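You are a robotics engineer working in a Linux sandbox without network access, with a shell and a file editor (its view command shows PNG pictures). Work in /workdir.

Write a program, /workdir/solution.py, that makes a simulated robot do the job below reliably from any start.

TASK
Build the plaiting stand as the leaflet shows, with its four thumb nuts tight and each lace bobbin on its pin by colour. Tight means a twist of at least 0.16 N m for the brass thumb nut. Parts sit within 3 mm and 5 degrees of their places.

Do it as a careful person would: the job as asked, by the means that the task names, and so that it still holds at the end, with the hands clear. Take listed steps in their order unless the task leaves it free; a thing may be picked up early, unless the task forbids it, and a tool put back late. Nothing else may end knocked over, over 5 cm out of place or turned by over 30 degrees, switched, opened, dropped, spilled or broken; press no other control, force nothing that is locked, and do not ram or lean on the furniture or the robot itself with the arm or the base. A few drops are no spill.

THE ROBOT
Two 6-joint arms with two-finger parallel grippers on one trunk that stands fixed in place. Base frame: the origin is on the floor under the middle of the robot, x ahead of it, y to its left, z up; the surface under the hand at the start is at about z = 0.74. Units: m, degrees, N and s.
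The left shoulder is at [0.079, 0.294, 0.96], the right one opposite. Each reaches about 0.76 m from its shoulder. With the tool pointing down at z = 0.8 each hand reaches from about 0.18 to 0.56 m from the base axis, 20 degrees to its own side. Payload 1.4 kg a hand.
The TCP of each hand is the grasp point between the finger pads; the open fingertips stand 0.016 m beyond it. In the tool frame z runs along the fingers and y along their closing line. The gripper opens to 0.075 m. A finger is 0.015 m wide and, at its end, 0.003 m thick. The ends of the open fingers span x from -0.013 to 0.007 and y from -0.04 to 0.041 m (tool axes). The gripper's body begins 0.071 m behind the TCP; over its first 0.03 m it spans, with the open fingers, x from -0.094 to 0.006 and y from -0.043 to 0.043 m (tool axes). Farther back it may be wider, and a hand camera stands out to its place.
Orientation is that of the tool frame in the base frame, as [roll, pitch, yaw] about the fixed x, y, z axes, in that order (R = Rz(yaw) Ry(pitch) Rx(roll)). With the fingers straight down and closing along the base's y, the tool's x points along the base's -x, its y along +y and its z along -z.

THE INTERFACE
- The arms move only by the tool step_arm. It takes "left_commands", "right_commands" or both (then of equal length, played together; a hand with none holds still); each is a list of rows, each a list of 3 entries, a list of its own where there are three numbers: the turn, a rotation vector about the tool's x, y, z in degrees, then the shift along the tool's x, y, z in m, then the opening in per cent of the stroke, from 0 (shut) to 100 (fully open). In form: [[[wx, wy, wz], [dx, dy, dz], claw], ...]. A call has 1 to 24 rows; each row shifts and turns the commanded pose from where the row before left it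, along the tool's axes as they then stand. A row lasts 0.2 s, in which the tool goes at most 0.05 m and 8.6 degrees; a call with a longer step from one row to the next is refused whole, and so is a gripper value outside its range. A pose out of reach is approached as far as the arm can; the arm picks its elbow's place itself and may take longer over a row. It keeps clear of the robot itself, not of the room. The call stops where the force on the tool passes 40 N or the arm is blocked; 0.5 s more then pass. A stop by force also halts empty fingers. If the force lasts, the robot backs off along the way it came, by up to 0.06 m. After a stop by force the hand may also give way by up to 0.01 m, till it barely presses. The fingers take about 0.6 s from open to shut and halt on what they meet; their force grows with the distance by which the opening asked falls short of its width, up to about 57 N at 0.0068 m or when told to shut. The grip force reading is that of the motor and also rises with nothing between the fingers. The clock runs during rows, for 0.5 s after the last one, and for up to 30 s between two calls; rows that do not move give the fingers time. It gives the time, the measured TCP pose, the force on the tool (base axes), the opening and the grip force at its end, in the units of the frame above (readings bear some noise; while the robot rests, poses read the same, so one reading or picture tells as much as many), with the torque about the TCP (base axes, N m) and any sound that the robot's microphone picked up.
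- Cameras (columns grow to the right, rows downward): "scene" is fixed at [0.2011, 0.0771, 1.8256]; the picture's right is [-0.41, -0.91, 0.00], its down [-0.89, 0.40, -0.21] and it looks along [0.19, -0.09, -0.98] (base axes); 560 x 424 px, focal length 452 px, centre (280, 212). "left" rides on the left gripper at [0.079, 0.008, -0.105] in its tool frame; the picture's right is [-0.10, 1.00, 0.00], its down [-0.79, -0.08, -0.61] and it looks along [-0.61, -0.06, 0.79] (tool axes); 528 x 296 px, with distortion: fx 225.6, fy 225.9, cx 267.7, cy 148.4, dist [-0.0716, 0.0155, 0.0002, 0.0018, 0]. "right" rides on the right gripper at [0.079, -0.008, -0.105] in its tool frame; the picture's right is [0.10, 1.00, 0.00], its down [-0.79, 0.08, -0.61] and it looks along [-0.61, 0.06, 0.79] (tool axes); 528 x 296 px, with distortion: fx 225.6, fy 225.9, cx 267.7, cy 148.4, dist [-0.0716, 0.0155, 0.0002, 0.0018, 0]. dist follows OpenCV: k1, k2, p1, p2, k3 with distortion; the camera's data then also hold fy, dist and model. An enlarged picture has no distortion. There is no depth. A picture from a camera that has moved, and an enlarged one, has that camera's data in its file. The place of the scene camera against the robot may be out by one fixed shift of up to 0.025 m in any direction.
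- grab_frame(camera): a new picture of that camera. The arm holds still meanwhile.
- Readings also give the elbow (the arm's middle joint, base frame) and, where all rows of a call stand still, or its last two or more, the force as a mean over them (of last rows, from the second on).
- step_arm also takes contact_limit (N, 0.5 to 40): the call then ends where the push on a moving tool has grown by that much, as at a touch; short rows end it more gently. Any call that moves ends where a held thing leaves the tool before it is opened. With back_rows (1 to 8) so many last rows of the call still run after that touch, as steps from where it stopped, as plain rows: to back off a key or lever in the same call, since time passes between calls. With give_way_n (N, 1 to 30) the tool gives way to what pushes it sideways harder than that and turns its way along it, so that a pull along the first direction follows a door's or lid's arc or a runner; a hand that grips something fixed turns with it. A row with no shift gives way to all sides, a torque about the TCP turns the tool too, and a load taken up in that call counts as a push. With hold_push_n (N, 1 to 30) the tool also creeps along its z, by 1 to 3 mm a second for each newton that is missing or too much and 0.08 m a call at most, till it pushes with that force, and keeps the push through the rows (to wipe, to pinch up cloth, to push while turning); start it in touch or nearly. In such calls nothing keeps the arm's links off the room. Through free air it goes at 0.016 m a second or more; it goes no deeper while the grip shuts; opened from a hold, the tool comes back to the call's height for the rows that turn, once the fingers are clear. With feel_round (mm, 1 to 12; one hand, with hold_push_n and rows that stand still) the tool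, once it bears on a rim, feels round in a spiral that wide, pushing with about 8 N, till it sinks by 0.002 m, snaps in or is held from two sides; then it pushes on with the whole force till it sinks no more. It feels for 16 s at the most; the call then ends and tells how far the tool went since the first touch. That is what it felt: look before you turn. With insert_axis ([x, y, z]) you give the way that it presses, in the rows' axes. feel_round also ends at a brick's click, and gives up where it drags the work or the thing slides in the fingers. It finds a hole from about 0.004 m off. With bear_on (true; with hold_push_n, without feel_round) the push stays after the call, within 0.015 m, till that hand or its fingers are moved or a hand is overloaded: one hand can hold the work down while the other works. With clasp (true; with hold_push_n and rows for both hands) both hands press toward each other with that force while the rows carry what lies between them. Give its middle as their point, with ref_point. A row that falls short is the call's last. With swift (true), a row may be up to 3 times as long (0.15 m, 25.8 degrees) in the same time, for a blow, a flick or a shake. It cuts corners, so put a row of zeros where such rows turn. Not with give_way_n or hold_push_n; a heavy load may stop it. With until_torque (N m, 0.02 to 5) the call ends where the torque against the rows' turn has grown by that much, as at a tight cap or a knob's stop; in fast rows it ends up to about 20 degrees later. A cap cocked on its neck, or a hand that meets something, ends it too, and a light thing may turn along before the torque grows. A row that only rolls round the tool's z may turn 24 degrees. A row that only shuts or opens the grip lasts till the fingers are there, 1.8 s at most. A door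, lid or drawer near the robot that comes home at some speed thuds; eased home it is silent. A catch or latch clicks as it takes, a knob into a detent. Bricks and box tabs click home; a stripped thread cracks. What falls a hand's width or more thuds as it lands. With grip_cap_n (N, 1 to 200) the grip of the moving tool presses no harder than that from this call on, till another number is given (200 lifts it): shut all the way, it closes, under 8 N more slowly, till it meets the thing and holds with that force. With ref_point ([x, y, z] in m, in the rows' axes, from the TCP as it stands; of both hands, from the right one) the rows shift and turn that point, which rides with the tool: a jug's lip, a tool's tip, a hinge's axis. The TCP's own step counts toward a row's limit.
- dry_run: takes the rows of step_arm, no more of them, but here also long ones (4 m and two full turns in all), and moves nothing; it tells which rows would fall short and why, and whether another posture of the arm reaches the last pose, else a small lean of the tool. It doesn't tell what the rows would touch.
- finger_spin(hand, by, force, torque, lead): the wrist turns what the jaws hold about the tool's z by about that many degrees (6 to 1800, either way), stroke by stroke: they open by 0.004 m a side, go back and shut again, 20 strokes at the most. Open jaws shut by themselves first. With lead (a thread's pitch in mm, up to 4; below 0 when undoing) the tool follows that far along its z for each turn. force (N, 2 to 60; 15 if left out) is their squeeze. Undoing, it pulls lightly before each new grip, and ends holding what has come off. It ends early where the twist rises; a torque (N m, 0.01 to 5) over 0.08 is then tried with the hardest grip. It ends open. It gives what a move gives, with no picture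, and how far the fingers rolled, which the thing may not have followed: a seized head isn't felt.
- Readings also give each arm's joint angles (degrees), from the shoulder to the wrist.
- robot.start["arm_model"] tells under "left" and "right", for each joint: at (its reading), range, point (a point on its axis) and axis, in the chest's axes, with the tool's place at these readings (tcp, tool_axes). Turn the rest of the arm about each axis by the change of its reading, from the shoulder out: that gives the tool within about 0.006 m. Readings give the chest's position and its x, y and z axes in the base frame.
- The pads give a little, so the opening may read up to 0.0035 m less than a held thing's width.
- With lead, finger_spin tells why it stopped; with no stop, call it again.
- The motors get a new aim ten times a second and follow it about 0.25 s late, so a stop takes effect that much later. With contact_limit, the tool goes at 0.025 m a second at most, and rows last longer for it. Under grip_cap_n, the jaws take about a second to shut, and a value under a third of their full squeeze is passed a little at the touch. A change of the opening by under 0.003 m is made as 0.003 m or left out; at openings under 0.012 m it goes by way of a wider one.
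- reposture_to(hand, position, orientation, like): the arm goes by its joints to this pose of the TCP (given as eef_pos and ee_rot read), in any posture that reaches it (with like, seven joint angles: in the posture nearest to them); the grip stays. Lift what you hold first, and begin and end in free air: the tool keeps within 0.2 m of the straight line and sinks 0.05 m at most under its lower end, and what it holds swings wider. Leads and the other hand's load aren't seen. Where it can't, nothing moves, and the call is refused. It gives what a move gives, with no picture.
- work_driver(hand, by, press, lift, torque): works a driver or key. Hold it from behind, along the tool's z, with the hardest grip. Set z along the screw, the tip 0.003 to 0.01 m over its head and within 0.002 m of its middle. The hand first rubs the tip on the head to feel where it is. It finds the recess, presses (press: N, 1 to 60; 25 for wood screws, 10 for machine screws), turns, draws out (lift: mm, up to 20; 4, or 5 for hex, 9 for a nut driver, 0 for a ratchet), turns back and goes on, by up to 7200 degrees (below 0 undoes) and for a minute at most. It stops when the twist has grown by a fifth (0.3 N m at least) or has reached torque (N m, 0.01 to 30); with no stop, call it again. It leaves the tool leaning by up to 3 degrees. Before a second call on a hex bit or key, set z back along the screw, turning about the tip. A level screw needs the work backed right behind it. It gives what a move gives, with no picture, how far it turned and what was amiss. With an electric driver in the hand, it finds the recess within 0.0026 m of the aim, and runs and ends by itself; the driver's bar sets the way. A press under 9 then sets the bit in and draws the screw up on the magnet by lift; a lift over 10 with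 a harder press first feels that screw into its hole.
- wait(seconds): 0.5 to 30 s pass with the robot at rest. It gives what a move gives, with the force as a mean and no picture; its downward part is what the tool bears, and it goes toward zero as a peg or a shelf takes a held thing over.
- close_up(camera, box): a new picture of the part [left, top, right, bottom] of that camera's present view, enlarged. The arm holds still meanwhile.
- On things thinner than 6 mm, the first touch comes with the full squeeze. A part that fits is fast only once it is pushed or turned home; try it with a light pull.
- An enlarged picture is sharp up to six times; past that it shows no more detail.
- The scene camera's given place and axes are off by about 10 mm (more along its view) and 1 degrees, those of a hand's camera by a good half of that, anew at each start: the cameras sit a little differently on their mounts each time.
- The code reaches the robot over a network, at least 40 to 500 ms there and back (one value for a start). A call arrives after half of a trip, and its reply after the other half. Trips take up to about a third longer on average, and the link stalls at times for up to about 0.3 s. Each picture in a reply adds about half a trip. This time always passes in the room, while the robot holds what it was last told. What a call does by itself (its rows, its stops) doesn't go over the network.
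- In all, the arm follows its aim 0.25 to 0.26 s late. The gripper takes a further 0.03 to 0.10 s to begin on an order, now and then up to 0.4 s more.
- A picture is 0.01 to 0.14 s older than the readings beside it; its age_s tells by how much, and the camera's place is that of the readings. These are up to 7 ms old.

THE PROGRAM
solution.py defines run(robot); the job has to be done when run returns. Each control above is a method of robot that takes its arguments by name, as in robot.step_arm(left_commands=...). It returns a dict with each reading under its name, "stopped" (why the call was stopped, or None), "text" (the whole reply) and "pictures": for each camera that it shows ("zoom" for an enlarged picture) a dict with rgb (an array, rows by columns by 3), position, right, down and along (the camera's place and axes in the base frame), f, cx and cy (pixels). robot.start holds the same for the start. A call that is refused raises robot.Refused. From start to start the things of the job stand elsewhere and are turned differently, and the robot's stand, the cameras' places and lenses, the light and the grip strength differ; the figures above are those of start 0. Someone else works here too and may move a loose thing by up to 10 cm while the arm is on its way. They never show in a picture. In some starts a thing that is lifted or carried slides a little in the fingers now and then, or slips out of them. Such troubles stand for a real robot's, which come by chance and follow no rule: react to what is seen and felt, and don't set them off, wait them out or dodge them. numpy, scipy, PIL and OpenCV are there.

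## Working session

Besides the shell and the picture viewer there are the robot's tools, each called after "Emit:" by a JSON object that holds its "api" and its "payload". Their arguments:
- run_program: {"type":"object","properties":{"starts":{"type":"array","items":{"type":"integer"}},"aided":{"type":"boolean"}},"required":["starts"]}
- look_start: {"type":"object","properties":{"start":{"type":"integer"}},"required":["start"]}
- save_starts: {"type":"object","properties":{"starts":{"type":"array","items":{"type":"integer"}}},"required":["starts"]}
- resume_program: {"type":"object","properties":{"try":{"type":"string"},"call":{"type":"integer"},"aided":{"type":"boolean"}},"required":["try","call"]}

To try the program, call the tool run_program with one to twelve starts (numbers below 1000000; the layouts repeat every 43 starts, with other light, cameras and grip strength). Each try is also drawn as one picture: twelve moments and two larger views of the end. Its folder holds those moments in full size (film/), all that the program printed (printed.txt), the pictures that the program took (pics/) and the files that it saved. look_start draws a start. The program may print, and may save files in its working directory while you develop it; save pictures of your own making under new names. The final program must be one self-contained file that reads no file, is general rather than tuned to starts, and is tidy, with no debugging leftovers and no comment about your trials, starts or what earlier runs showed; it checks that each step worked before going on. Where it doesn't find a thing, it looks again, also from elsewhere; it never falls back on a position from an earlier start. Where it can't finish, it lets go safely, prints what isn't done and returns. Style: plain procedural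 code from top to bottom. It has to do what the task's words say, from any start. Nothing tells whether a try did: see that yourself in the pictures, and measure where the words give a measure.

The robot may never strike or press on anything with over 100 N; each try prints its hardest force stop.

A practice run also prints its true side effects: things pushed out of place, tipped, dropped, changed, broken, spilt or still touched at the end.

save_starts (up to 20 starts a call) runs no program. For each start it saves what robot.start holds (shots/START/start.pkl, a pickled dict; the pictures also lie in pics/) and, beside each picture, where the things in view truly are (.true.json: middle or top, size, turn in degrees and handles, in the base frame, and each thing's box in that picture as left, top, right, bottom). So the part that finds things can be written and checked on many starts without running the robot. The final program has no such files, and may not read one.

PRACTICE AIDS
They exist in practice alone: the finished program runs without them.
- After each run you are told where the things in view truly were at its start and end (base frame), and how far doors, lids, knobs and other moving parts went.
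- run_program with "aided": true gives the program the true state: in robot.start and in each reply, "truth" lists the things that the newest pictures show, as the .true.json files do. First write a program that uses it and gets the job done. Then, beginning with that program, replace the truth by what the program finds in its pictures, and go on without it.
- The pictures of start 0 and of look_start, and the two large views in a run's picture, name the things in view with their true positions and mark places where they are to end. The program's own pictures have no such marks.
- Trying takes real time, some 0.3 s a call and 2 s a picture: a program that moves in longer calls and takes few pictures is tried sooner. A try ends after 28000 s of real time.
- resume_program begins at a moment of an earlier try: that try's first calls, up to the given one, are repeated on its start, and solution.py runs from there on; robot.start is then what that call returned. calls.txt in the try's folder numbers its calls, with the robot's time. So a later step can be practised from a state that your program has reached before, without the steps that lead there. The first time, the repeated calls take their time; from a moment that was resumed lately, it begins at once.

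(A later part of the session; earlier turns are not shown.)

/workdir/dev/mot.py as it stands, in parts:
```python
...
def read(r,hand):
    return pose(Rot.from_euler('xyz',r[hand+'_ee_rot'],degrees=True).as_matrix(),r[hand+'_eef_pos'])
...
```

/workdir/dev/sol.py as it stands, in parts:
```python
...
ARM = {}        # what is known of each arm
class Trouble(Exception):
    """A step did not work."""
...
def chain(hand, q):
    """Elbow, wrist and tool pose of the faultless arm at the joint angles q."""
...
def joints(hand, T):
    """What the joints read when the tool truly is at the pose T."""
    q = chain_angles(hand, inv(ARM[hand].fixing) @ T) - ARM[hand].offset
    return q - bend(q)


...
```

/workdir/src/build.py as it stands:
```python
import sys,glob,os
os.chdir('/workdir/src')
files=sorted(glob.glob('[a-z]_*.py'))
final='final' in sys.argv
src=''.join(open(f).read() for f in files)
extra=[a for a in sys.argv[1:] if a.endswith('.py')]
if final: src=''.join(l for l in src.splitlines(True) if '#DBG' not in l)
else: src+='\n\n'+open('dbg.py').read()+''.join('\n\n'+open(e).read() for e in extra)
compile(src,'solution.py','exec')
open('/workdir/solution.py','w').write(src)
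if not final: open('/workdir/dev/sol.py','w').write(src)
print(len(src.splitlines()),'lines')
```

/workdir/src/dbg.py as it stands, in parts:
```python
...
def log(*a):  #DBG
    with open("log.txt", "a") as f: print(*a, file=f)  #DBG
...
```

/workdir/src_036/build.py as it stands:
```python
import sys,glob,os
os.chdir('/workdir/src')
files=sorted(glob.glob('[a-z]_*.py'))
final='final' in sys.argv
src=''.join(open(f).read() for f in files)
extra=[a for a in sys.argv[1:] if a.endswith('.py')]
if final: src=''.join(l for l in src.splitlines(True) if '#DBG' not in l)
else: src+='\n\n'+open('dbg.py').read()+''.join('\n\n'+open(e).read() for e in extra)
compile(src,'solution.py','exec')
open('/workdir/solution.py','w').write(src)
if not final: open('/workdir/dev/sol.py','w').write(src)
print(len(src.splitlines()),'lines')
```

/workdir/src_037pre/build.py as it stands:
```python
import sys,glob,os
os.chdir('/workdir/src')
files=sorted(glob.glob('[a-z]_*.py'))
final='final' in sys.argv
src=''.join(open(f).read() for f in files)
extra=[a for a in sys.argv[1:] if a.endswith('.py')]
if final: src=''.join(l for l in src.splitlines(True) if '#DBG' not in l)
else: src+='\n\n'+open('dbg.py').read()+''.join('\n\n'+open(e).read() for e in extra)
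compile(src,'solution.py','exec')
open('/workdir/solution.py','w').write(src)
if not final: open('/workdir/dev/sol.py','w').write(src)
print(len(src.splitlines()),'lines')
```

Emit:
{"api": "run_program", "payload": {"starts": [0,2,3,4,6,11,13,19,44,48,52,57]}}

```text
start 0: the program ran to its end; ended at 1922 s after 836 calls; force stops 0; side effects: none; picture: runs/037_start0/film.png
truly, at the start (base frame, m): plaiting stand foot middle [0.445, 0.165, 0.784], turned -90.0 degrees; brass counterweight middle [0.278, 0.414, 0.76], turned 176.0 degrees; brass counterweight middle [0.272, -0.023, 0.76], turned 21.0 degrees; stand leg middle [0.53, 0.02, 0.823], turned -90.0 degrees; stand leg middle [0.53, -0.032, 0.823], turned -90.0 degrees; stand leg middle [0.53, -0.084, 0.823], turned -90.0 degrees; stand leg middle [0.53, -0.136, 0.823], turned -90.0 degrees; round stand top middle [0.47, 0.395, 0.784], turned -90.0 degrees; white lace guide middle [0.304, 0.18, 0.764], turned -90.0 degrees; red lace bobbin middle [0.375, -0.027, 0.771], turned -90.0 degrees; red lace bobbin middle [0.458, -0.118, 0.771], turned 31.0 degrees; black lace bobbin middle [0.445, 0.03, 0.771], turned -90.0 degrees; black lace bobbin middle [0.406, -0.236, 0.757], turned -122.0 degrees; teal lace bobbin middle [0.423, -0.169, 0.771], turned -158.0 degrees; teal lace bobbin middle [0.375, 0.03, 0.771], turned -90.0 degrees; orange lace bobbin middle [0.375, -0.084, 0.771], turned -90.0 degrees
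truly, at the end (base frame, m): plaiting stand foot middle [0.445, 0.165, 0.784], turned -90.0 degrees; brass counterweight middle [0.444, 0.165, 0.803], turned 116.0 degrees; brass counterweight middle [0.444, 0.165, 0.791], turned 66.0 degrees; stand leg middle [0.479, 0.131, 0.839], turned -91.0 degrees; stand leg middle [0.479, 0.199, 0.839], turned -92.0 degrees; stand leg middle [0.411, 0.199, 0.839], turned -93.0 degrees; stand leg middle [0.411, 0.131, 0.839], turned -3.0 degrees; round stand top middle [0.445, 0.165, 0.901], turned -90.0 degrees; white lace guide middle [0.445, 0.164, 0.897], turned 15.0 degrees; red lace bobbin middle [0.378, 0.138, 0.916], turned -75.0 degrees; red lace bobbin middle [0.378, 0.193, 0.916], turned 60.0 degrees; black lace bobbin middle [0.417, 0.099, 0.916], turned -104.0 degrees; black lace bobbin middle [0.472, 0.098, 0.916], turned -93.0 degrees; teal lace bobbin middle [0.511, 0.192, 0.916], turned -115.0 degrees; teal lace bobbin middle [0.511, 0.137, 0.916], turned -76.0 degrees; orange lace bobbin middle [0.472, 0.231, 0.916], turned -45.0 degrees
The stand is built.

start 2: the program ran to its end; ended at 1361 s after 600 calls; force stops 0; side effects: none; picture: runs/037_start2/film.png
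truly, at the start (base frame, m): plaiting stand foot middle [0.445, 0.165, 0.784], turned -90.0 degrees; brass counterweight middle [0.243, 0.01, 0.76], turned -122.0 degrees; brass counterweight middle [0.229, -0.062, 0.757], turned -159.0 degrees; stand leg middle [0.53, 0.02, 0.823], turned -90.0 degrees; stand leg middle [0.53, -0.032, 0.823], turned -90.0 degrees; stand leg middle [0.53, -0.084, 0.823], turned -90.0 degrees; stand leg middle [0.53, -0.136, 0.823], turned -90.0 degrees; round stand top middle [0.47, 0.395, 0.784], turned -90.0 degrees; white lace guide middle [0.271, 0.161, 0.764], turned 99.0 degrees; red lace bobbin middle [0.375, -0.027, 0.771], turned -90.0 degrees; red lace bobbin middle [0.493, -0.109, 0.771], turned 15.0 degrees; black lace bobbin middle [0.445, 0.03, 0.771], turned -90.0 degrees; black lace bobbin middle [0.399, -0.182, 0.771], turned -154.0 degrees; teal lace bobbin middle [0.471, -0.186, 0.771], turned -60.0 degrees; teal lace bobbin middle [0.396, 0.022, 0.771], turned -177.0 degrees; orange lace bobbin middle [0.414, -0.09, 0.771], turned -26.0 degrees
truly, at the end (base frame, m): plaiting stand foot middle [0.445, 0.165, 0.784], turned -91.0 degrees; brass counterweight middle [0.444, 0.165, 0.791], turned -62.0 degrees; brass counterweight middle [0.444, 0.165, 0.803], turned -16.0 degrees; stand leg middle [0.478, 0.131, 0.839], turned -92.0 degrees; stand leg middle [0.479, 0.199, 0.839], turned -93.0 degrees; stand leg middle [0.411, 0.2, 0.839], turned -92.0 degrees; stand leg middle [0.41, 0.131, 0.84], turned -4.0 degrees; round stand top middle [0.444, 0.166, 0.901], turned -90.0 degrees; white lace guide middle [0.271, 0.161, 0.764], turned 99.0 degrees; red lace bobbin middle [0.375, -0.027, 0.771], turned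 -90.0 degrees; red lace bobbin middle [0.493, -0.109, 0.771], turned 15.0 degrees; black lace bobbin middle [0.445, 0.03, 0.771], turned -90.0 degrees; black lace bobbin middle [0.399, -0.182, 0.771], turned -154.0 degrees; teal lace bobbin middle [0.471, -0.186, 0.771], turned -60.0 degrees; teal lace bobbin middle [0.396, 0.022, 0.771], turned -177.0 degrees; orange lace bobbin middle [0.414, -0.09, 0.771], turned -26.0 degrees
Trying again: the nut has left the fingers
Trying again: the fingers do not get round the nut
Trying again: no clear way for the left hand
Putting back: the nut has left the fingers
Trying again: no clear way for the left hand
Trying again: no clear way for the left hand
Trying again: no clear way for the left hand
Trying again: no clear way for the left hand
Trying again: no clear way for the left hand
Trying again: no clear way for the left hand
Trying again: no clear way for the left hand
Trying again: no clear way for the left hand
Trying again: no clear way for the left hand
Trying again: no clear way for the left hand
Trying again: no clear way for the left hand
Trying again: no clear way for the left hand
Stopped: a nut could not be fitted
Not done: nut, guide, teal bobbin, orange bobbin, orange bobbin, red bobbin, red bobbin, black bobbin, black bobbin, teal bobbin

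start 3: the program ran to its end; ended at 1795 s after 617 calls; force stops 0; side effects: none; picture: runs/037_start3/film.png
truly, at the start (base frame, m): plaiting stand foot middle [0.382, 0.074, 0.784], turned 77.0 degrees; brass counterweight middle [0.21, 0.154, 0.76], turned 85.0 degrees; brass counterweight middle [0.195, -0.097, 0.76], turned -154.0 degrees; stand leg middle [0.48, -0.089, 0.823], turned -89.0 degrees; stand leg middle [0.48, -0.141, 0.823], turned -89.0 degrees; stand leg middle [0.481, -0.193, 0.823], turned -89.0 degrees; stand leg middle [0.482, -0.245, 0.823], turned -89.0 degrees; round stand top middle [0.414, 0.285, 0.784], turned -89.0 degrees; white lace guide middle [0.198, 0.085, 0.764], turned -90.0 degrees; red lace bobbin middle [0.32, -0.154, 0.771], turned 152.0 degrees; red lace bobbin middle [0.42, -0.202, 0.771], turned 148.0 degrees; black lace bobbin middle [0.403, -0.071, 0.771], turned -40.0 degrees; black lace bobbin middle [0.354, -0.274, 0.771], turned 3.0 degrees; teal lace bobbin middle [0.416, -0.349, 0.752], turned -1.0 degrees; teal lace bobbin middle [0.322, -0.054, 0.771], turned 11.0 degrees; orange lace bobbin middle [0.342, -0.197, 0.771], turned 4.0 degrees
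truly, at the end (base frame, m): plaiting stand foot middle [0.382, 0.074, 0.784], turned 76.0 degrees; brass counterweight middle [0.381, 0.074, 0.791], turned 151.0 degrees; brass counterweight middle [0.382, 0.074, 0.803], turned -12.0 degrees; stand leg middle [0.423, 0.099, 0.839], turned -106.0 degrees; stand leg middle [0.356, 0.115, 0.839], turned -16.0 degrees; stand leg middle [0.341, 0.049, 0.839], turned -16.0 degrees; stand leg middle [0.407, 0.033, 0.839], turned -14.0 degrees; round stand top middle [0.381, 0.073, 0.901], turned -104.0 degrees; white lace guide middle [0.198, 0.085, 0.764], turned -90.0 degrees; red lace bobbin middle [0.32, -0.154, 0.771], turned 152.0 degrees; red lace bobbin middle [0.42, -0.202, 0.771], turned 148.0 degrees; black lace bobbin middle [0.403, -0.071, 0.771], turned -40.0 degrees; black lace bobbin middle [0.353, -0.274, 0.771], turned 3.0 degrees; teal lace bobbin middle [0.416, -0.349, 0.752], turned -1.0 degrees; teal lace bobbin middle [0.322, -0.054, 0.771], turned 11.0 degrees; orange lace bobbin middle [0.342, -0.197, 0.771], turned 4.0 degrees
Trying again: the top has left the fingers
Trying again: no clear way for the left hand
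Trying again: no clear way for the left hand
Trying again: no clear way for the left hand
Trying again: no clear way for the left hand
Trying again: no clear way for the left hand
Trying again: no clear way for the left hand
Trying again: no clear way for the left hand
Trying again: no clear way for the left hand
Trying again: no clear way for the left hand
Trying again: no clear way for the left hand
Trying again: no clear way for the left hand
Trying again: no clear way for the left hand
Stopped: a guide could not be fitted
Not done: guide, teal bobbin, orange bobbin, orange bobbin, red bobbin, red bobbin, black bobbin, black bobbin, teal bobbin

start 4: the program ran to its end; ended at 2203 s after 963 calls; force stops 0; side effects: none; picture: runs/037_start4/film.png
truly, at the start (base frame, m): plaiting stand foot middle [0.486, 0.088, 0.784], turned -179.0 degrees; brass counterweight middle [0.288, -0.052, 0.76], turned -129.0 degrees; brass counterweight middle [0.342, -0.12, 0.76], turned -89.0 degrees; stand leg middle [0.572, -0.086, 0.823], turned -92.0 degrees; stand leg middle [0.57, -0.138, 0.823], turned -92.0 degrees; stand leg middle [0.568, -0.19, 0.823], turned -92.0 degrees; stand leg middle [0.567, -0.242, 0.823], turned -92.0 degrees; round stand top middle [0.523, 0.291, 0.784], turned -92.0 degrees; white lace guide middle [0.314, 0.107, 0.764], turned -151.0 degrees; red lace bobbin middle [0.415, -0.128, 0.771], turned -92.0 degrees; red lace bobbin middle [0.525, -0.21, 0.771], turned 104.0 degrees; black lace bobbin middle [0.497, -0.052, 0.771], turned 169.0 degrees; black lace bobbin middle [0.438, -0.24, 0.771], turned -71.0 degrees; teal lace bobbin middle [0.458, -0.288, 0.771], turned -172.0 degrees; teal lace bobbin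 middle [0.436, -0.075, 0.771], turned -38.0 degrees; orange lace bobbin middle [0.446, -0.171, 0.771], turned 68.0 degrees
truly, at the end (base frame, m): plaiting stand foot middle [0.486, 0.087, 0.784], turned -179.0 degrees; brass counterweight middle [0.486, 0.087, 0.791], turned -98.0 degrees; brass counterweight middle [0.486, 0.088, 0.803], turned -58.0 degrees; stand leg middle [0.452, 0.121, 0.839], turned -92.0 degrees; stand leg middle [0.453, 0.053, 0.839], turned -91.0 degrees; stand leg middle [0.52, 0.122, 0.839], turned -91.0 degrees; stand leg middle [0.521, 0.054, 0.839], turned -90.0 degrees; round stand top middle [0.486, 0.088, 0.901], turned -89.0 degrees; white lace guide middle [0.485, 0.088, 0.897], turned -136.0 degrees; red lace bobbin middle [0.512, 0.155, 0.916], turned -60.0 degrees; red lace bobbin middle [0.457, 0.154, 0.916], turned 136.0 degrees; black lace bobbin middle [0.419, 0.115, 0.916], turned -161.0 degrees; black lace bobbin middle [0.419, 0.06, 0.916], turned -38.0 degrees; teal lace bobbin middle [0.459, 0.021, 0.916], turned -127.0 degrees; teal lace bobbin middle [0.514, 0.022, 0.916], turned -22.0 degrees; orange lace bobbin middle [0.553, 0.062, 0.916], turned 85.0 degrees
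Trying again: the right hand did not get through
Trying again: the right hand did not get through
Trying again: the right hand did not get through
Trying again: the right hand did not get through
Trying again: the right hand did not get through
Trying again: the right hand did not get through
Trying again: the right hand did not get through
The stand is built.

start 6: the program ran to its end; ended at 1992 s after 957 calls; force stops 0; side effects: none; picture: runs/037_start6/film.png
truly, at the start (base frame, m): plaiting stand foot middle [0.47, 0.164, 0.784], turned -4.0 degrees; brass counterweight middle [0.322, 0.067, 0.76], turned -120.0 degrees; brass counterweight middle [0.332, 0.399, 0.76], turned -75.0 degrees; stand leg middle [0.584, 0.018, 0.823], turned -91.0 degrees; stand leg middle [0.583, -0.034, 0.823], turned -91.0 degrees; stand leg middle [0.582, -0.086, 0.823], turned -91.0 degrees; stand leg middle [0.581, -0.138, 0.823], turned -91.0 degrees; round stand top middle [0.53, 0.394, 0.784], turned -91.0 degrees; white lace guide middle [0.313, 0.245, 0.764], turned -34.0 degrees; red lace bobbin middle [0.428, -0.026, 0.771], turned -91.0 degrees; red lace bobbin middle [0.497, -0.084, 0.771], turned -91.0 degrees; black lace bobbin middle [0.499, 0.03, 0.771], turned -91.0 degrees; black lace bobbin middle [0.545, -0.221, 0.752], turned 13.0 degrees; teal lace bobbin middle [0.538, -0.177, 0.771], turned -72.0 degrees; teal lace bobbin middle [0.453, 0.03, 0.771], turned 166.0 degrees; orange lace bobbin middle [0.427, -0.083, 0.771], turned -91.0 degrees
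truly, at the end (base frame, m): plaiting stand foot middle [0.501, 0.22, 0.784], turned -1.0 degrees; brass counterweight middle [0.501, 0.22, 0.791], turned -89.0 degrees; brass counterweight middle [0.501, 0.22, 0.803], turned -105.0 degrees; stand leg middle [0.534, 0.186, 0.839], turned -91.0 degrees; stand leg middle [0.536, 0.253, 0.839], turned -92.0 degrees; stand leg middle [0.468, 0.254, 0.839], turned -93.0 degrees; stand leg middle [0.467, 0.187, 0.839], turned -3.0 degrees; round stand top middle [0.501, 0.221, 0.901], turned -91.0 degrees; white lace guide middle [0.501, 0.221, 0.897], turned -20.0 degrees; red lace bobbin middle [0.527, 0.154, 0.916], turned -48.0 degrees; red lace bobbin middle [0.472, 0.155, 0.916], turned -61.0 degrees; black lace bobbin middle [0.567, 0.192, 0.916], turned -78.0 degrees; black lace bobbin middle [0.567, 0.247, 0.916], turned -142.0 degrees; teal lace bobbin middle [0.474, 0.288, 0.916], turned -29.0 degrees; teal lace bobbin middle [0.529, 0.287, 0.916], turned -167.0 degrees; orange lace bobbin middle [0.434, 0.195, 0.916], turned -52.0 degrees
Trying again: the stand is not where it was
Trying again: the leg does not go onto its seat
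The stand is built.

start 11: the program ran to its end; ended at 2134 s after 811 calls; force stops 0; side effects: none; picture: runs/037_start11/film.png
truly, at the start (base frame, m): plaiting stand foot middle [0.395, -0.035, 0.784], turned -90.0 degrees; brass counterweight middle [0.26, -0.221, 0.76], turned 99.0 degrees; brass counterweight middle [0.221, 0.115, 0.76], turned 137.0 degrees; stand leg middle [0.48, -0.18, 0.823], turned -90.0 degrees; stand leg middle [0.48, -0.232, 0.823], turned -90.0 degrees; stand leg middle [0.48, -0.284, 0.823], turned -90.0 degrees; stand leg middle [0.48, -0.336, 0.823], turned -90.0 degrees; round stand top middle [0.42, 0.195, 0.784], turned -90.0 degrees; white lace guide middle [0.215, -0.092, 0.764], turned -93.0 degrees; red lace bobbin middle [0.325, -0.227, 0.771], turned -90.0 degrees; red lace bobbin middle [0.395, -0.284, 0.771], turned -90.0 degrees; black lace bobbin middle [0.395, -0.17, 0.771], turned -90.0 degrees; black lace bobbin middle [0.361, -0.361, 0.771], turned 146.0 degrees; teal lace bobbin middle [0.434, -0.431, 0.752], turned 7.0 degrees; teal lace bobbin middle [0.341, -0.174, 0.771], turned -159.0 degrees; orange lace bobbin middle [0.325, -0.284, 0.771], turned -90.0 degrees
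truly, at the end (base frame, m): plaiting stand foot middle [0.395, -0.035, 0.784], turned -90.0 degrees; brass counterweight middle [0.395, -0.036, 0.791], turned 85.0 degrees; brass counterweight middle [0.395, -0.035, 0.803], turned 62.0 degrees; stand leg middle [0.361, -0.069, 0.839], turned -92.0 degrees; stand leg middle [0.361, -0.001, 0.839], turned -93.0 degrees; stand leg middle [0.429, -0.002, 0.839], turned -92.0 degrees; stand leg middle [0.429, -0.07, 0.839], turned -93.0 degrees; round stand top middle [0.395, -0.035, 0.901], turned -90.0 degrees; white lace guide middle [0.395, -0.035, 0.897], turned 72.0 degrees; red lace bobbin middle [0.325, -0.227, 0.771], turned -90.0 degrees; red lace bobbin middle [0.395, -0.284, 0.771], turned -90.0 degrees; black lace bobbin middle [0.395, -0.17, 0.771], turned -90.0 degrees; black lace bobbin middle [0.361, -0.361, 0.771], turned 146.0 degrees; teal lace bobbin middle [0.423, -0.453, 0.752], turned 9.0 degrees; teal lace bobbin middle [0.462, -0.008, 0.916], turned -160.0 degrees; orange lace bobbin middle [0.325, -0.284, 0.771], turned -90.0 degrees
Trying again: no clear way for the right hand
Trying again: no clear way for the right hand
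Trying again: no clear way for the right hand
Trying again: no clear way for the right hand
Trying again: no clear way for the right hand
Trying again: no clear way for the right hand
Trying again: no clear way for the right hand
Trying again: no clear way for the right hand
Trying again: no clear way for the right hand
Trying again: no clear way for the right hand
Trying again: no clear way for the right hand
Trying again: no clear way for the right hand
Trying again: no clear way for the right hand
Trying again: no clear way for the right hand
Trying again: no clear way for the right hand
Stopped: a bobbin could not be fitted
Not done: orange bobbin, orange bobbin, red bobbin, red bobbin, black bobbin, black bobbin, teal bobbin

start 13: the program ran to its end; ended at 2398 s after 890 calls; force stops 0; side effects: none; picture: runs/037_start13/film.png
truly, at the start (base frame, m): plaiting stand foot middle [0.395, 0.015, 0.784], turned -90.0 degrees; brass counterweight middle [0.211, 0.037, 0.76], turned -161.0 degrees; brass counterweight middle [0.219, -0.139, 0.76], turned 51.0 degrees; stand leg middle [0.48, -0.13, 0.823], turned -90.0 degrees; stand leg middle [0.48, -0.182, 0.823], turned -90.0 degrees; stand leg middle [0.48, -0.234, 0.823], turned -90.0 degrees; stand leg middle [0.48, -0.286, 0.823], turned -90.0 degrees; round stand top middle [0.42, 0.245, 0.784], turned -90.0 degrees; white lace guide middle [0.218, 0.126, 0.764], turned 179.0 degrees; red lace bobbin middle [0.325, -0.177, 0.771], turned -90.0 degrees; red lace bobbin middle [0.43, -0.237, 0.771], turned -49.0 degrees; black lace bobbin middle [0.391, -0.092, 0.771], turned 176.0 degrees; black lace bobbin middle [0.335, -0.372, 0.757], turned 111.0 degrees; teal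 lace bobbin middle [0.42, -0.295, 0.771], turned -49.0 degrees; teal lace bobbin middle [0.344, -0.136, 0.771], turned 11.0 degrees; orange lace bobbin middle [0.325, -0.234, 0.771], turned -90.0 degrees
truly, at the end (base frame, m): plaiting stand foot middle [0.396, 0.014, 0.784], turned -90.0 degrees; brass counterweight middle [0.396, 0.014, 0.791], turned -56.0 degrees; brass counterweight middle [0.396, 0.014, 0.803], turned 142.0 degrees; stand leg middle [0.362, 0.048, 0.839], turned -91.0 degrees; stand leg middle [0.362, -0.02, 0.839], turned -91.0 degrees; stand leg middle [0.43, 0.048, 0.839], turned -91.0 degrees; stand leg middle [0.43, -0.02, 0.839], turned -91.0 degrees; round stand top middle [0.396, 0.014, 0.901], turned -90.0 degrees; white lace guide middle [0.396, 0.013, 0.897], turned 95.0 degrees; red lace bobbin middle [0.33, 0.041, 0.916], turned -61.0 degrees; red lace bobbin middle [0.329, -0.013, 0.916], turned -5.0 degrees; black lace bobbin middle [0.368, -0.052, 0.916], turned 42.0 degrees; black lace bobbin middle [0.424, -0.053, 0.916], turned 155.0 degrees; teal lace bobbin middle [0.462, -0.014, 0.916], turned -16.0 degrees; teal lace bobbin middle [0.463, 0.041, 0.916], turned 41.0 degrees; orange lace bobbin middle [0.368, 0.08, 0.916], turned -62.0 degrees
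Trying again: the fingers do not get round the guide
Trying again: no clear way for the right hand
Trying again: no clear way for the right hand
Trying again: the bobbin has left the fingers
The stand is built.

start 19: the program ran to its end; ended at 1902 s after 835 calls; force stops 0; side effects: none; picture: runs/037_start19/film.png
truly, at the start (base frame, m): plaiting stand foot middle [0.431, 0.058, 0.784], turned -90.0 degrees; brass counterweight middle [0.252, 0.095, 0.76], turned -84.0 degrees; brass counterweight middle [0.253, 0.219, 0.76], turned -175.0 degrees; stand leg middle [0.516, -0.087, 0.823], turned -90.0 degrees; stand leg middle [0.516, -0.139, 0.823], turned -90.0 degrees; stand leg middle [0.515, -0.191, 0.823], turned -90.0 degrees; stand leg middle [0.515, -0.243, 0.823], turned -90.0 degrees; round stand top middle [0.456, 0.288, 0.784], turned -90.0 degrees; white lace guide middle [0.324, 0.431, 0.76], turned 78.0 degrees; red lace bobbin middle [0.361, -0.134, 0.771], turned -90.0 degrees; red lace bobbin middle [0.463, -0.194, 0.771], turned 140.0 degrees; black lace bobbin middle [0.431, -0.077, 0.771], turned -90.0 degrees; black lace bobbin middle [0.4, -0.276, 0.771], turned -62.0 degrees; teal lace bobbin middle [0.472, -0.35, 0.752], turned -1.0 degrees; teal lace bobbin middle [0.361, -0.077, 0.771], turned -90.0 degrees; orange lace bobbin middle [0.36, -0.191, 0.771], turned -90.0 degrees
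truly, at the end (base frame, m): plaiting stand foot middle [0.431, 0.058, 0.784], turned -90.0 degrees; brass counterweight middle [0.431, 0.058, 0.791], turned -39.0 degrees; brass counterweight middle [0.43, 0.058, 0.803], turned -145.0 degrees; stand leg middle [0.397, 0.092, 0.839], turned -93.0 degrees; stand leg middle [0.396, 0.024, 0.839], turned -3.0 degrees; stand leg middle [0.465, 0.092, 0.839], turned -93.0 degrees; stand leg middle [0.464, 0.024, 0.839], turned -91.0 degrees; round stand top middle [0.43, 0.058, 0.901], turned -91.0 degrees; white lace guide middle [0.43, 0.058, 0.897], turned -15.0 degrees; red lace bobbin middle [0.361, -0.134, 0.771], turned -90.0 degrees; red lace bobbin middle [0.463, -0.194, 0.771], turned 140.0 degrees; black lace bobbin middle [0.431, -0.077, 0.771], turned -90.0 degrees; black lace bobbin middle [0.456, -0.009, 0.916], turned -29.0 degrees; teal lace bobbin middle [0.461, -0.361, 0.752], turned 1.0 degrees; teal lace bobbin middle [0.496, 0.03, 0.916], turned -80.0 degrees; orange lace bobbin middle [0.36, -0.191, 0.771], turned -90.0 degrees
Trying again: the guide has left the fingers
Trying again: the bobbin has left the fingers
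Trying again: no clear way for the right hand
Trying again: no clear way for the right hand
Trying again: no clear way for the right hand
Trying again: no clear way for the right hand
Trying again: no clear way for the right hand
Trying again: no clear way for the right hand
Trying again: no clear way for the right hand
Trying again: no clear way for the right hand
Trying again: no clear way for the right hand
Trying again: no clear way for the right hand
Trying again: no clear way for the right hand
Stopped: a bobbin could not be fitted
Not done: teal bobbin, orange bobbin, orange bobbin, red bobbin, red bobbin, black bobbin

start 44: the program ran to its end; ended at 18 s after 8 calls; force stops 0; side effects: none; picture: runs/037_start44/film.png
truly, at the start (base frame, m): plaiting stand foot middle [0.503, 0.115, 0.784], turned -90.0 degrees; brass counterweight middle [0.373, -0.049, 0.76], turned -76.0 degrees; brass counterweight middle [0.307, 0.005, 0.76], turned -170.0 degrees; stand leg middle [0.589, -0.029, 0.823], turned -90.0 degrees; stand leg middle [0.589, -0.081, 0.823], turned -90.0 degrees; stand leg middle [0.589, -0.133, 0.823], turned -90.0 degrees; stand leg middle [0.589, -0.185, 0.823], turned -90.0 degrees; round stand top middle [0.527, 0.346, 0.784], turned -90.0 degrees; white lace guide middle [0.312, 0.176, 0.764], turned -102.0 degrees; red lace bobbin middle [0.447, -0.077, 0.771], turned -125.0 degrees; red lace bobbin middle [0.504, -0.134, 0.771], turned -90.0 degrees; black lace bobbin middle [0.486, 0.001, 0.771], turned -144.0 degrees; black lace bobbin middle [0.434, -0.191, 0.771], turned -90.0 degrees; teal lace bobbin middle [0.521, -0.281, 0.757], turned -168.0 degrees; teal lace bobbin middle [0.434, -0.02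, 0.771], turned -90.0 degrees; orange lace bobbin middle [0.434, -0.134, 0.771], turned -90.0 degrees
truly, at the end (base frame, m): plaiting stand foot middle [0.503, 0.115, 0.784], turned -90.0 degrees; brass counterweight middle [0.373, -0.049, 0.76], turned -76.0 degrees; brass counterweight middle [0.307, 0.005, 0.76], turned -170.0 degrees; stand leg middle [0.589, -0.029, 0.823], turned -90.0 degrees; stand leg middle [0.589, -0.081, 0.823], turned -90.0 degrees; stand leg middle [0.589, -0.133, 0.823], turned -90.0 degrees; stand leg middle [0.589, -0.185, 0.823], turned -90.0 degrees; round stand top middle [0.527, 0.346, 0.784], turned -90.0 degrees; white lace guide middle [0.312, 0.176, 0.764], turned -102.0 degrees; red lace bobbin middle [0.447, -0.077, 0.771], turned -125.0 degrees; red lace bobbin middle [0.504, -0.134, 0.771], turned -90.0 degrees; black lace bobbin middle [0.486, 0.001, 0.771], turned -144.0 degrees; black lace bobbin middle [0.434, -0.191, 0.771], turned -90.0 degrees; teal lace bobbin middle [0.521, -0.281, 0.757], turned -168.0 degrees; teal lace bobbin middle [0.434, -0.02, 0.771], turned -90.0 degrees; orange lace bobbin middle [0.434, -0.134, 0.771], turned -90.0 degrees
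Stopped: the left hand did not get through
Not done: weight, weight, leg, leg, leg, leg, top, nut, nut, nut, nut, guide, teal bobbin, orange bobbin, orange bobbin, red bobbin, red bobbin, black bobbin, black bobbin, teal bobbin
While withdrawing: the left hand did not get through

start 48: the program ran to its end; ended at 66 s after 37 calls; force stops 0; side effects: none; picture: runs/037_start48/film.png
truly, at the start (base frame, m): plaiting stand foot middle [0.454, 0.165, 0.784], turned -90.0 degrees; brass counterweight middle [0.271, 0.111, 0.76], turned -145.0 degrees; brass counterweight middle [0.337, 0.111, 0.76], turned -4.0 degrees; stand leg middle [0.539, 0.02, 0.823], turned -90.0 degrees; stand leg middle [0.539, -0.032, 0.823], turned -90.0 degrees; stand leg middle [0.539, -0.084, 0.823], turned -90.0 degrees; stand leg middle [0.539, -0.136, 0.823], turned -90.0 degrees; round stand top middle [0.479, 0.395, 0.784], turned -90.0 degrees; white lace guide middle [0.273, 0.255, 0.764], turned -178.0 degrees; red lace bobbin middle [0.384, -0.027, 0.771], turned -90.0 degrees; red lace bobbin middle [0.497, -0.046, 0.771], turned 103.0 degrees; black lace bobbin middle [0.454, 0.03, 0.771], turned -90.0 degrees; black lace bobbin middle [0.374, -0.126, 0.771], turned 153.0 degrees; teal lace bobbin middle [0.446, -0.174, 0.771], turned -19.0 degrees; teal lace bobbin middle [0.384, 0.03, 0.771], turned -90.0 degrees; orange lace bobbin middle [0.384, -0.084, 0.771], turned -90.0 degrees
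truly, at the end (base frame, m): plaiting stand foot middle [0.454, 0.165, 0.784], turned -90.0 degrees; brass counterweight middle [0.271, 0.111, 0.76], turned -145.0 degrees; brass counterweight middle [0.337, 0.111, 0.76], turned -4.0 degrees; stand leg middle [0.539, 0.02, 0.823], turned -90.0 degrees; stand leg middle [0.539, -0.032, 0.823], turned -90.0 degrees; stand leg middle [0.539, -0.084, 0.823], turned -90.0 degrees; stand leg middle [0.539, -0.136, 0.823], turned -90.0 degrees; round stand top middle [0.479, 0.395, 0.784], turned -90.0 degrees; white lace guide middle [0.273, 0.255, 0.764], turned -178.0 degrees; red lace bobbin middle [0.384, -0.027, 0.771], turned -90.0 degrees; red lace bobbin middle [0.497, -0.046, 0.771], turned 103.0 degrees; black lace bobbin middle [0.454, 0.03, 0.771], turned -90.0 degrees; black lace bobbin middle [0.374, -0.126, 0.771], turned 153.0 degrees; teal lace bobbin middle [0.446, -0.174, 0.771], turned -19.0 degrees; teal lace bobbin middle [0.384, 0.03, 0.771], turned -90.0 degrees; orange lace bobbin middle [0.384, -0.084, 0.771], turned -90.0 degrees
Stopped: a place cannot be seen
Not done: weight, weight, leg, leg, leg, leg, top, nut, nut, nut, nut, guide, teal bobbin, orange bobbin, orange bobbin, red bobbin, red bobbin, black bobbin, black bobbin, teal bobbin

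start 52: the program ran to its end; ended at 2060 s after 824 calls; force stops 0; side effects: none; picture: runs/037_start52/film.png
truly, at the start (base frame, m): plaiting stand foot middle [0.395, 0.015, 0.784], turned -90.0 degrees; brass counterweight middle [0.27, -0.07, 0.76], turned 74.0 degrees; brass counterweight middle [0.227, -0.163, 0.76], turned 179.0 degrees; stand leg middle [0.48, -0.13, 0.823], turned -90.0 degrees; stand leg middle [0.48, -0.182, 0.823], turned -90.0 degrees; stand leg middle [0.48, -0.234, 0.823], turned -90.0 degrees; stand leg middle [0.48, -0.286, 0.823], turned -90.0 degrees; round stand top middle [0.42, 0.245, 0.784], turned -90.0 degrees; white lace guide middle [0.243, 0.105, 0.764], turned 72.0 degrees; red lace bobbin middle [0.325, -0.177, 0.771], turned -90.0 degrees; red lace bobbin middle [0.372, -0.253, 0.771], turned -152.0 degrees; black lace bobbin middle [0.395, -0.12, 0.771], turned -90.0 degrees; black lace bobbin middle [0.327, -0.365, 0.757], turned 97.0 degrees; teal lace bobbin middle [0.418, -0.295, 0.771], turned 74.0 degrees; teal lace bobbin middle [0.348, -0.106, 0.771], turned 178.0 degrees; orange lace bobbin middle [0.325, -0.234, 0.771], turned -90.0 degrees
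truly, at the end (base frame, m): plaiting stand foot middle [0.395, 0.015, 0.784], turned -90.0 degrees; brass counterweight middle [0.394, 0.014, 0.791], turned 89.0 degrees; brass counterweight middle [0.395, 0.015, 0.803], turned -137.0 degrees; stand leg middle [0.361, 0.048, 0.839], turned -90.0 degrees; stand leg middle [0.361, -0.019, 0.839], turned -92.0 degrees; stand leg middle [0.429, 0.048, 0.839], turned -91.0 degrees; stand leg middle [0.428, -0.019, 0.839], turned -91.0 degrees; round stand top middle [0.394, 0.014, 0.901], turned -90.0 degrees; white lace guide middle [0.394, 0.014, 0.897], turned -17.0 degrees; red lace bobbin middle [0.328, -0.014, 0.916], turned -74.0 degrees; red lace bobbin middle [0.327, 0.042, 0.916], turned -121.0 degrees; black lace bobbin middle [0.367, -0.052, 0.916], turned 89.0 degrees; black lace bobbin middle [0.422, -0.052, 0.916], turned -148.0 degrees; teal lace bobbin middle [0.46, -0.013, 0.916], turned 102.0 degrees; teal lace bobbin middle [0.461, 0.042, 0.916], turned 162.0 degrees; orange lace bobbin middle [0.366, 0.081, 0.916], turned -63.0 degrees
The stand is built.

start 57: the program ran to its end; ended at 2060 s after 756 calls; force stops 0; side effects: none; picture: runs/037_start57/film.png
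truly, at the start (base frame, m): plaiting stand foot middle [0.384, 0.102, 0.784], turned 93.0 degrees; brass counterweight middle [0.262, 0.059, 0.76], turned -179.0 degrees; brass counterweight middle [0.192, 0.042, 0.76], turned 174.0 degrees; stand leg middle [0.48, -0.03, 0.823], turned -90.0 degrees; stand leg middle [0.48, -0.082, 0.823], turned -90.0 degrees; stand leg middle [0.48, -0.134, 0.823], turned -90.0 degrees; stand leg middle [0.48, -0.186, 0.823], turned -90.0 degrees; round stand top middle [0.42, 0.345, 0.784], turned -90.0 degrees; white lace guide middle [0.25, 0.17, 0.764], turned -90.0 degrees; red lace bobbin middle [0.325, -0.077, 0.771], turned -90.0 degrees; red lace bobbin middle [0.395, -0.134, 0.771], turned -90.0 degrees; black lace bobbin middle [0.357, -0.028, 0.771], turned 164.0 degrees; black lace bobbin middle [0.324, -0.263, 0.757], turned 75.0 degrees; teal lace bobbin middle [0.435, -0.222, 0.771], turned 117.0 degrees; teal lace bobbin middle [0.302, -0.003, 0.771], turned -6.0 degrees; orange lace bobbin middle [0.329, -0.174, 0.771], turned -150.0 degrees
truly, at the end (base frame, m): plaiting stand foot middle [0.38, 0.1, 0.784], turned 90.0 degrees; brass counterweight middle [0.38, 0.1, 0.791], turned -149.0 degrees; brass counterweight middle [0.38, 0.1, 0.803], turned 55.0 degrees; stand leg middle [0.414, 0.134, 0.84], turned -92.0 degrees; stand leg middle [0.346, 0.134, 0.839], turned -90.0 degrees; stand leg middle [0.347, 0.066, 0.839], turned -92.0 degrees; stand leg middle [0.415, 0.067, 0.839], turned -91.0 degrees; round stand top middle [0.381, 0.101, 0.901], turned -89.0 degrees; white lace guide middle [0.25, 0.17, 0.764], turned -90.0 degrees; red lace bobbin middle [0.325, -0.077, 0.771], turned -90.0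 degrees; red lace bobbin middle [0.395, -0.134, 0.771], turned -90.0 degrees; black lace bobbin middle [0.357, -0.028, 0.771], turned 164.0 degrees; black lace bobbin middle [0.324, -0.263, 0.757], turned 75.0 degrees; teal lace bobbin middle [0.435, -0.222, 0.771], turned 117.0 degrees; teal lace bobbin middle [0.302, -0.003, 0.771], turned -6.0 degrees; orange lace bobbin middle [0.329, -0.174, 0.771], turned -150.0 degrees
Trying again: no way is open to take a nut
Trying again: no way is open to take a nut
Trying again: no way is open to take a nut
Trying again: no way is open to take a nut
Trying again: no way is open to take a nut
Trying again: no way is open to take a nut
Trying again: no way is open to take a nut
Trying again: no way is open to take a nut
Trying again: no way is open to take a nut
Trying again: no way is open to take a nut
Trying again: no way is open to take a nut
Trying again: no way is open to take a nut
Stopped: a nut could not be fitted
Not done: nut, guide, teal bobbin, orange bobbin, orange bobbin, red bobbin, red bobbin, black bobbin, black bobbin, teal bobbin
```

```bash
cd /workdir/runs; cat 037_start44/log.txt | cut -c1-200; cat 037_start44/calls.txt | cut -c1-250; echo; cat 037_start48/log.txt | grep -v '^   \[' | cut -c1-200 | tail -12
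```

```text
search_foot 0.9496097756557704
view_foot left 0.89 [ 1.6  5.5  0.5 -0.1 -0.8  0.1]
   [001_foot t=7.8]
fingers left 0.83 [-9.8 -1.9  5.4]
   [002_fingers t=7.8]
END cpu 2 rss ['VmHWM:\t  132688 kB\n']
1 1.9 s step_arm
2 4.3 s step_arm
3 4.6 s close_up
4 7.8 s step_arm
5 8.1 s close_up
6 8.7 s close_up
7 13.2 s step_arm
8 17.6 s step_arm

view_foot left 0.92 [ 0.3  0.1  0.4  0.2  0.  -0.1]
view_foot left 0.92 [-0.6  1.   0.1  0.1  0.1  0. ]
view_foot right 0.97 [ 12.2  -7.1 -11.7  -2.2   1.7   2.2]
fingers right 0.81 [-2.6 -2.8  0.5]
view_foot right 0.97 [ 0.8 -0.3 -0.   0.1  0.2 -0.1]
fingers right 0.82 [-0.1 -0.1  0.4]
view_foot right 0.9 [ 0.5  0.1  0.   0.2 -0.   0.1]
fingers right 0.88 [-0. -0. -0.]
view_foot right 0.97 [-0.8  0.1 -0.  -0.  -0.1 -0. ]
view_foot right 0.97 [-0.8  0.3  0.  -0.1 -0.   0. ]
view_foot right 0.96 [-0.  -0.2  0.4 -0.  -0.1 -0. ]
END cpu 10 rss ['VmHWM:\t  171728 kB\n']
```

```bash
cd /workdir/runs; for k in 0 52; do echo == $k; python3 ../dev/brief.py 037_start$k | cut -c1-420; done
```

```text
== 0
weight[left 10] i0.84(-0.3,-0.7,0.4) g0.7 c36.7 |H99 a(0.7,0.1,-6.4) s14.0 s4.7 s-1.2 P0.8(-0.1,0.0,0.0) =set_weight@108/174s
 weight[left 10] i0.78(-0.5,-0.8,0.0) g-0.2 c36.5 |H121 a(0.2,-0.2,-9.0) s-0.2 P0.81(-0.0,0.1,0.0) =set_weight@128/211s
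 leg[left 30] i0.83(1.0,-0.1,-0.2) g-0.9 c17.0 HOLD0.54(-0.4,-0.2,-0.3,0.1,-0.1,-0.1) |H145 a(0.4,-0.1,-1.8) s11.8 a(1.1,0.2,-1.8) a(0.2,0.3,-1.7) a(-0.7,0.8,-1.7) a(2.5,-1.1,-8.2) s-1.3 P0.73(0.0,-0.0,-0.5) =set_leg@165/274s
 leg[left 35] i0.81(0.2,-0.8,-0.3) g-0.1 c17.0 |H183 a(1.7,-0.2,-9.0) s-1.7 P0.73(0.1,-0.1,-0.3) =set_leg@190/320s
 leg[right 35] i0.85(1.0,2.5,-0.2) g0.3 c17.0 |H207 a(0.5,1.2,-9.6) s-0.6 P0.78(0.4,0.0,-1.0) =set_leg@214/369s
 leg[left 45] i0.86(1.3,-0.4,0.3) g2.0 c17.0 |H234 a(1.3,-0.4,-7.8) s-1.0 P0.77(0.0,-0.0,-0.6) =set_leg@241/426s
 top[left 10] i0.84(0.2,1.5,-0.1) g0.2 c60.0 |H256 a(0.3,-0.1,-12) s1.4 P0.79(0.0,0.1,0.1) =set_top@263/468s
 nut[left 15] i0.79(-0.1,-1.6,0.0) g0.2 c18.5 |H279 a(2.9,-0.4,-1.3) a(-0.9,-0.2,-4.3) P0.63(-0.3,-0.3,-0.7) =placed_nut@290/513s
 strokes left 15 38 -82 . . . . . . . . . . . . . . . . . . STOP: LEFT STOPPED IN ROW 8 (LEFT HAND): THE TORQUE GREW BY  . 0.07 0.2 0.21 0.28 0.31 P0.56(0.1,0.5,0.3) =set_nut@348/720s
 nut[left 10] i0.76(-1.4,-0.1,0.0) g-0.2 c19.0 |H361 a(-0.0,-0.2,-4.1) P0.7(0.1,-0.0,0.6) =placed_nut@369/759s
 strokes left 15 46 -74 . . . . . . . . . . . . . . . . . . STOP: LEFT STOPPED IN ROW 5 (LEFT HAND): THE TORQUE GREW BY  . 0.11 0.13 0.21 0.19 0.32 0.31 P0.7(0.0,0.1,0.2) =set_nut@429/968s
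 nut[left 10] i0.74(-0.0,-1.4,0.0) g-0.4 c19.5 |H444 a(-0.0,-0.4,-5.2) P0.74(-0.2,-0.3,-0.3) =placed_nut@452/1007s
 strokes left 15 34 -86 . . . . . . . . . . . . . . . . . . STOP: LEFT STOPPED IN ROW 5 (LEFT HAND): THE TORQUE GREW BY  . 0.14 0.15 0.22 0.27 0.3 P0.72(-0.0,0.1,0.2) =set_nut@518/1219s
 nut[left 5] i0.72(0.8,-1.0,-0.0) g0.6 c19.5 |H531 a(0.9,-1.2,-1.3) a(-0.0,0.2,-4.0) P0.67(-0.1,-0.2,-0.2) =placed_nut@542/1262s
 strokes left 15 44 -76 . . . . . . . . . . . . . . . . . . STOP: LEFT STOPPED IN ROW 4 (LEFT HAND): THE TORQUE GREW BY  . 0.22 0.25 0.27 0.24 0.37 0.34 P0.73(0.0,-0.0,0.3) =set_nut@601/1472s
 guide[left 10] i0.81(1.1,-0.0,0.1) g-0.1 c55.0 |H616 a(-0.2,-0.1,-8.0) s0.8 P0.81(0.1,-0.3,0.5) =set_guide@623/1522s
 bobbin[left 20] i0.83(0.1,-1.1,-0.0) g-0.4 c24.5 |H637 a(0.2,0.1,-10) s-0.2 P0.76(0.1,-0.1,-0.0) =set_bobbin@644/1562s
 bobbin[left 35] i0.85(0.7,-2.4,0.3) g0.4 c24.5 |H661 a(1.0,-0.6,-9.7) s-0.7 P0.78(0.1,-0.2,0.2) =set_bobbin@668/1606s
 bobbin[right 40] i0.92(-2.8,6.5,-0.1) g-0.5 c24.5 HOLD0.62(1.6,-0.0,1.3,-0.0,-0.1,0.0) |H682 a(4.4,2.8,0.6) a(1.7,0.3,0.6) a(-1.9,-1.9,-4.3) s4.3 s1.4 P0.83(0.1,0.0,0.0) =set_bobbin@696/1665s
 bobbin[left 10] i0.71(-0.8,-2.7,0.2) g0.4 c24.0 HOLD0.54(0.7,-0.1,0.3,-0.1,-0.2,0.0) |H711 a(0.4,-0.3,-2.1) s15.9 a(2.0,-0.4,-9.0) s-1.0 P0.63(0.0,-0.0,0.1) =set_bobbin@722/1717s
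 bobbin[right 45] i0.9(-1.5,-0.9,-0.0) g-0.3 c24.0 HOLD0.52(1.3,0.0,1.2,-0.0,-0.0,0.0) |H737 a(4.7,3.7,-0.2) a(2.6,2.7,-0.3) a(-2.3,-1.6,-8.8) s0.1 P0.81(0.0,0.1,0.1) =set_bobbin@750/1773s
 bobbin[left 20] i0.8(-1.2,1.1,0.0) g-1.5 c24.0 |H770 a(1.0,-0.1,-8.5) s-0.8 P0.66(0.1,0.0,0.0) =set_bobbin@777/1824s
 bobbin[left 10] i0.82(-0.8,2.0,0.0) g1.5 c24.5 |H793 a(0.4,-0.3,-7.2) s0.0 P0.78(0.0,-0.1,0.0) =set_bobbin@800/1867s
 bobbin[left 30] i0.85(-2.4,1.1,0.1) g-0.5 c24.0 |H817 a(1.2,-0.2,-8.8) s-1.1 P0.76(0.0,0.0,0.1) =set_bobbin@824/1910s
 P0.86(0.1,0.1,-0.5) P0.8(0.0,0.0,-0.5) P0.75(0.1,0.1,-0.1) P0.83(0.1,-0.3,0.2) P0.82(0.1,-0.1,0.2) P0.81(-0.0,-0.2,-0.2) P0.82(0.1,-0.1,0.0) P0.83(0.1,-0.1,-0.1) P0.83(-0.1,-0.6,0.9)
== 52
weight[left 10] i0.84(-0.8,-0.8,0.1) g-0.4 c36.2 |H98 a(0.5,-0.6,-9.2) s9.8 s-0.6 P0.77(-0.1,-0.1,0.4) =set_weight@106/187s
 weight[left 10] i0.79(-2.3,-1.6,0.3) g1.4 c37.0 |H122 a(0.4,0.1,-8.1) s-0.6 P0.81(0.0,0.0,0.1) =set_weight@129/228s
 leg[right 10] i0.81(1.3,0.9,0.1) g0.9 c17.0 |H144 a(-0.3,-0.2,-2.1) s11.6 a(2.2,-0.6,-9.4) s-1.4 P0.79(-0.0,-0.2,-0.3) =set_leg@155/283s
 leg[right 20] i0.86(0.0,0.4,0.1) g0.8 c17.0 |H170 a(0.1,0.0,-9.2) s-0.7 P0.8(-0.0,0.3,-0.2) =set_leg@177/330s
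 leg[right 10] i0.81(-0.3,0.5,0.0) g0.5 c17.0 |H192 a(0.7,-0.2,-9.5) s-1.2 P0.8(-0.1,-0.1,-0.4) =set_leg@199/375s
 leg[right 10] i0.83(1.1,-0.3,0.0) g-0.8 c17.0 |H215 a(0.8,-0.1,-10) s-1.2 P0.81(-0.1,-0.0,-0.7) =set_leg@222/418s
 top[left 10] i0.85(1.0,-0.3,-0.3) g-0.2 c60.0 |H241 a(0.8,0.8,-12) s0.2 P0.76(0.0,0.1,0.1) =set_top@248/471s
 nut[right 15] i0.82(-1.0,-1.5,0.0) g0.3 c18.5 |H265 a(-1.3,-1.2,-4.3) P0.68(0.2,-0.4,-0.2) =placed_nut@273/522s
 strokes right 15 98 -22 . . . . . . . . . . . . . . . . . . STOP: RIGHT STOPPED IN ROW 8 (RIGHT HAND): THE TORQUE GREW B . 0.0 0.2 0.23 0.27 0.36 P0.75(-0.2,0.2,0.8) =set_nut@341/741s
 nut[left 10] i0.8(0.3,-1.5,-0.0) g0.5 c19.0 |H355 a(-1.3,0.9,-3.6) P0.69(0.1,0.2,-0.1) =placed_nut@363/787s
 strokes left 15 25 -95 . . . . . . . . . . . . . . . . . STOP: LEFT STOPPED IN ROW 18 (LEFT HAND): THE TORQUE GREW BY . 0.1 0.07 STOP: LEFT STOPPED IN ROW 4 (LEFT HAND): THE TORQUE GREW BY  . 0.16 0.19 0.13 0.17 0.17 0.23 0.19 0.23 0.25 0.25 0.27 0.31 P0.72(0.1,-0.1,1.4) =set_nut@430/1023s
 nut[left 10] i0.7(-0.2,0.5,-0.0) g0.2 c19.8 |H443 a(0.2,-0.7,-0.6) a(0.2,-0.2,-0.4) a(-1.2,1.8,-3.1) P0.75(0.1,0.2,-1.2) =placed_nut@457/1075s
 strokes right 15 103 -17 . . . . . . . . . . . . . . . . . . STOP: RIGHT STOPPED IN ROW 5 (RIGHT HAND): THE TORQUE GREW B . 0.08 0.16 0.21 0.2 0.26 0.32 P0.71(0.2,0.0,0.9) =set_nut@519/1303s
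 nut[left 10] i0.72(0.1,-0.2,-0.0) g0.2 c19.8 |H533 a(0.0,0.1,-3.6) P0.71(0.2,0.1,0.7) =placed_nut@541/1346s
 strokes left 15 20 -100 . . . . . . . . . . . . . . . . . STOP: LEFT STOPPED IN ROW 17 (LEFT HAND): THE TORQUE GREW BY . 0.13 0.09 0.11 0.11 0.11 STOP: LEFT STOPPED IN ROW 5 (LEFT HAND): THE TORQUE GREW BY  . 0.18 0.16 0.19 0.17 0.18 0.22 0.2 0.22 0.27 0.29 P0.7(0.1,0.1,0.8) =set_nut@606/1588s
 guide[right 15] i0.88(-0.1,-1.7,0.0) g0.1 c55.5 |H622 a(-0.3,0.2,-12) s0.7 P0.8(-0.1,0.0,0.4) =set_guide@629/1640s
 bobbin[right 20] i0.85(-0.5,-0.2,-0.0) g0.2 c24.0 |H643 a(0.2,-0.2,-10) s0.6 P0.74(0.0,0.1,-0.1) =set_bobbin@650/1684s
 bobbin[right 40] i0.87(-0.1,-0.7,-0.3) g-0.5 c24.5 |H663 a(-0.1,-0.2,-9.6) s-0.4 P0.8(0.0,0.1,0.1) =set_bobbin@670/1734s
 bobbin[right 10] i0.83(0.4,0.0,-0.0) g0.8 c24.5 HOLD0.35(-0.4,-0.0,-0.2,0.0,-0.0,-0.0) |H687 a(-3.8,0.2,15) a(2.8,0.8,0.5) a(1.1,0.8,-0.1) a(0.3,0.0,-17) s-0.2 P0.78(0.2,-0.1,-0.0) =set_bobbin@703/1800s
 bobbin[right 25] i0.79(-0.8,-1.6,-0.1) g-0.5 c24.5 |H716 a(0.5,0.6,0.1) a(-0.2,-0.6,-10) s0.2 P0.76(0.0,0.0,-0.5) =set_bobbin@726/1849s
 bobbin[right -5] i0.84(-0.1,1.0,0.1) g0.6 c24.8 |H741 a(-0.2,-0.3,-11) s-0.3 P0.8(-0.0,-0.1,0.1) =set_bobbin@748/1907s
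 bobbin[right 10] i0.85(0.8,-1.3,-0.0) g0.8 c24.8 |H762 a(-0.0,-0.1,-6.3) s3.5 s0.1 P0.83(-0.0,0.1,-0.3) =set_bobbin@770/1952s
 bobbin[right 20] i0.76(1.5,1.8,-0.2) g0.4 c24.0 HOLD0.8(0.5,-0.0,2.7,0.0,-0.4,-0.1) |H783 a(-0.7,-0.2,-10) s-0.5 P0.69(-0.1,0.1,-0.5) =set_bobbin@790/1996s
 bobbin[right 10] i0.85(1.5,2.6,-0.0) g-0.9 c24.8 |H804 a(-0.5,0.2,-12) s-0.1 P0.79(-0.2,0.2,-0.3) =set_bobbin@811/2040s
 P0.76(0.0,-0.3,-0.2) P0.84(-0.1,-0.1,-0.9) P0.89(-0.1,-0.2,-0.7) P0.86(0.0,-0.1,-0.4) P0.73(0.0,0.1,-0.7) P0.85(-0.0,-0.1,-0.4) P0.84(0.3,0.3,-0.3) P0.89(0.3,0.0,-0.6) P0.85(-0.1,0.0,-0.2)
```

```bash
cd /workdir/src; cat > exp/d10.py <<'E'
_note = note
def note(reply):
    r = _note(reply)
    if "text" in reply and reply["time_s"] > 0:
        log("TEXT", reply["time_s"], [l for l in reply["text"].splitlines() if not l.startswith(("left_", "right_", "chest", "time"))], "read", ARM["left"].read.round(1), reply["left_joint angles"], reply["left_eef_pos"])
    return r
_travel = travel
def travel(hand, goal, opening=None):
    log("TRAVEL", hand, goal[:3, 3], joints(hand, goal).round(1), chain(hand, joints(hand, goal))[2][:3, 3])
    _travel(hand, goal, opening)
def survey(): raise Trouble("enough")
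E
python3 build.py exp/d10.py
```

```text
1970 lines
```

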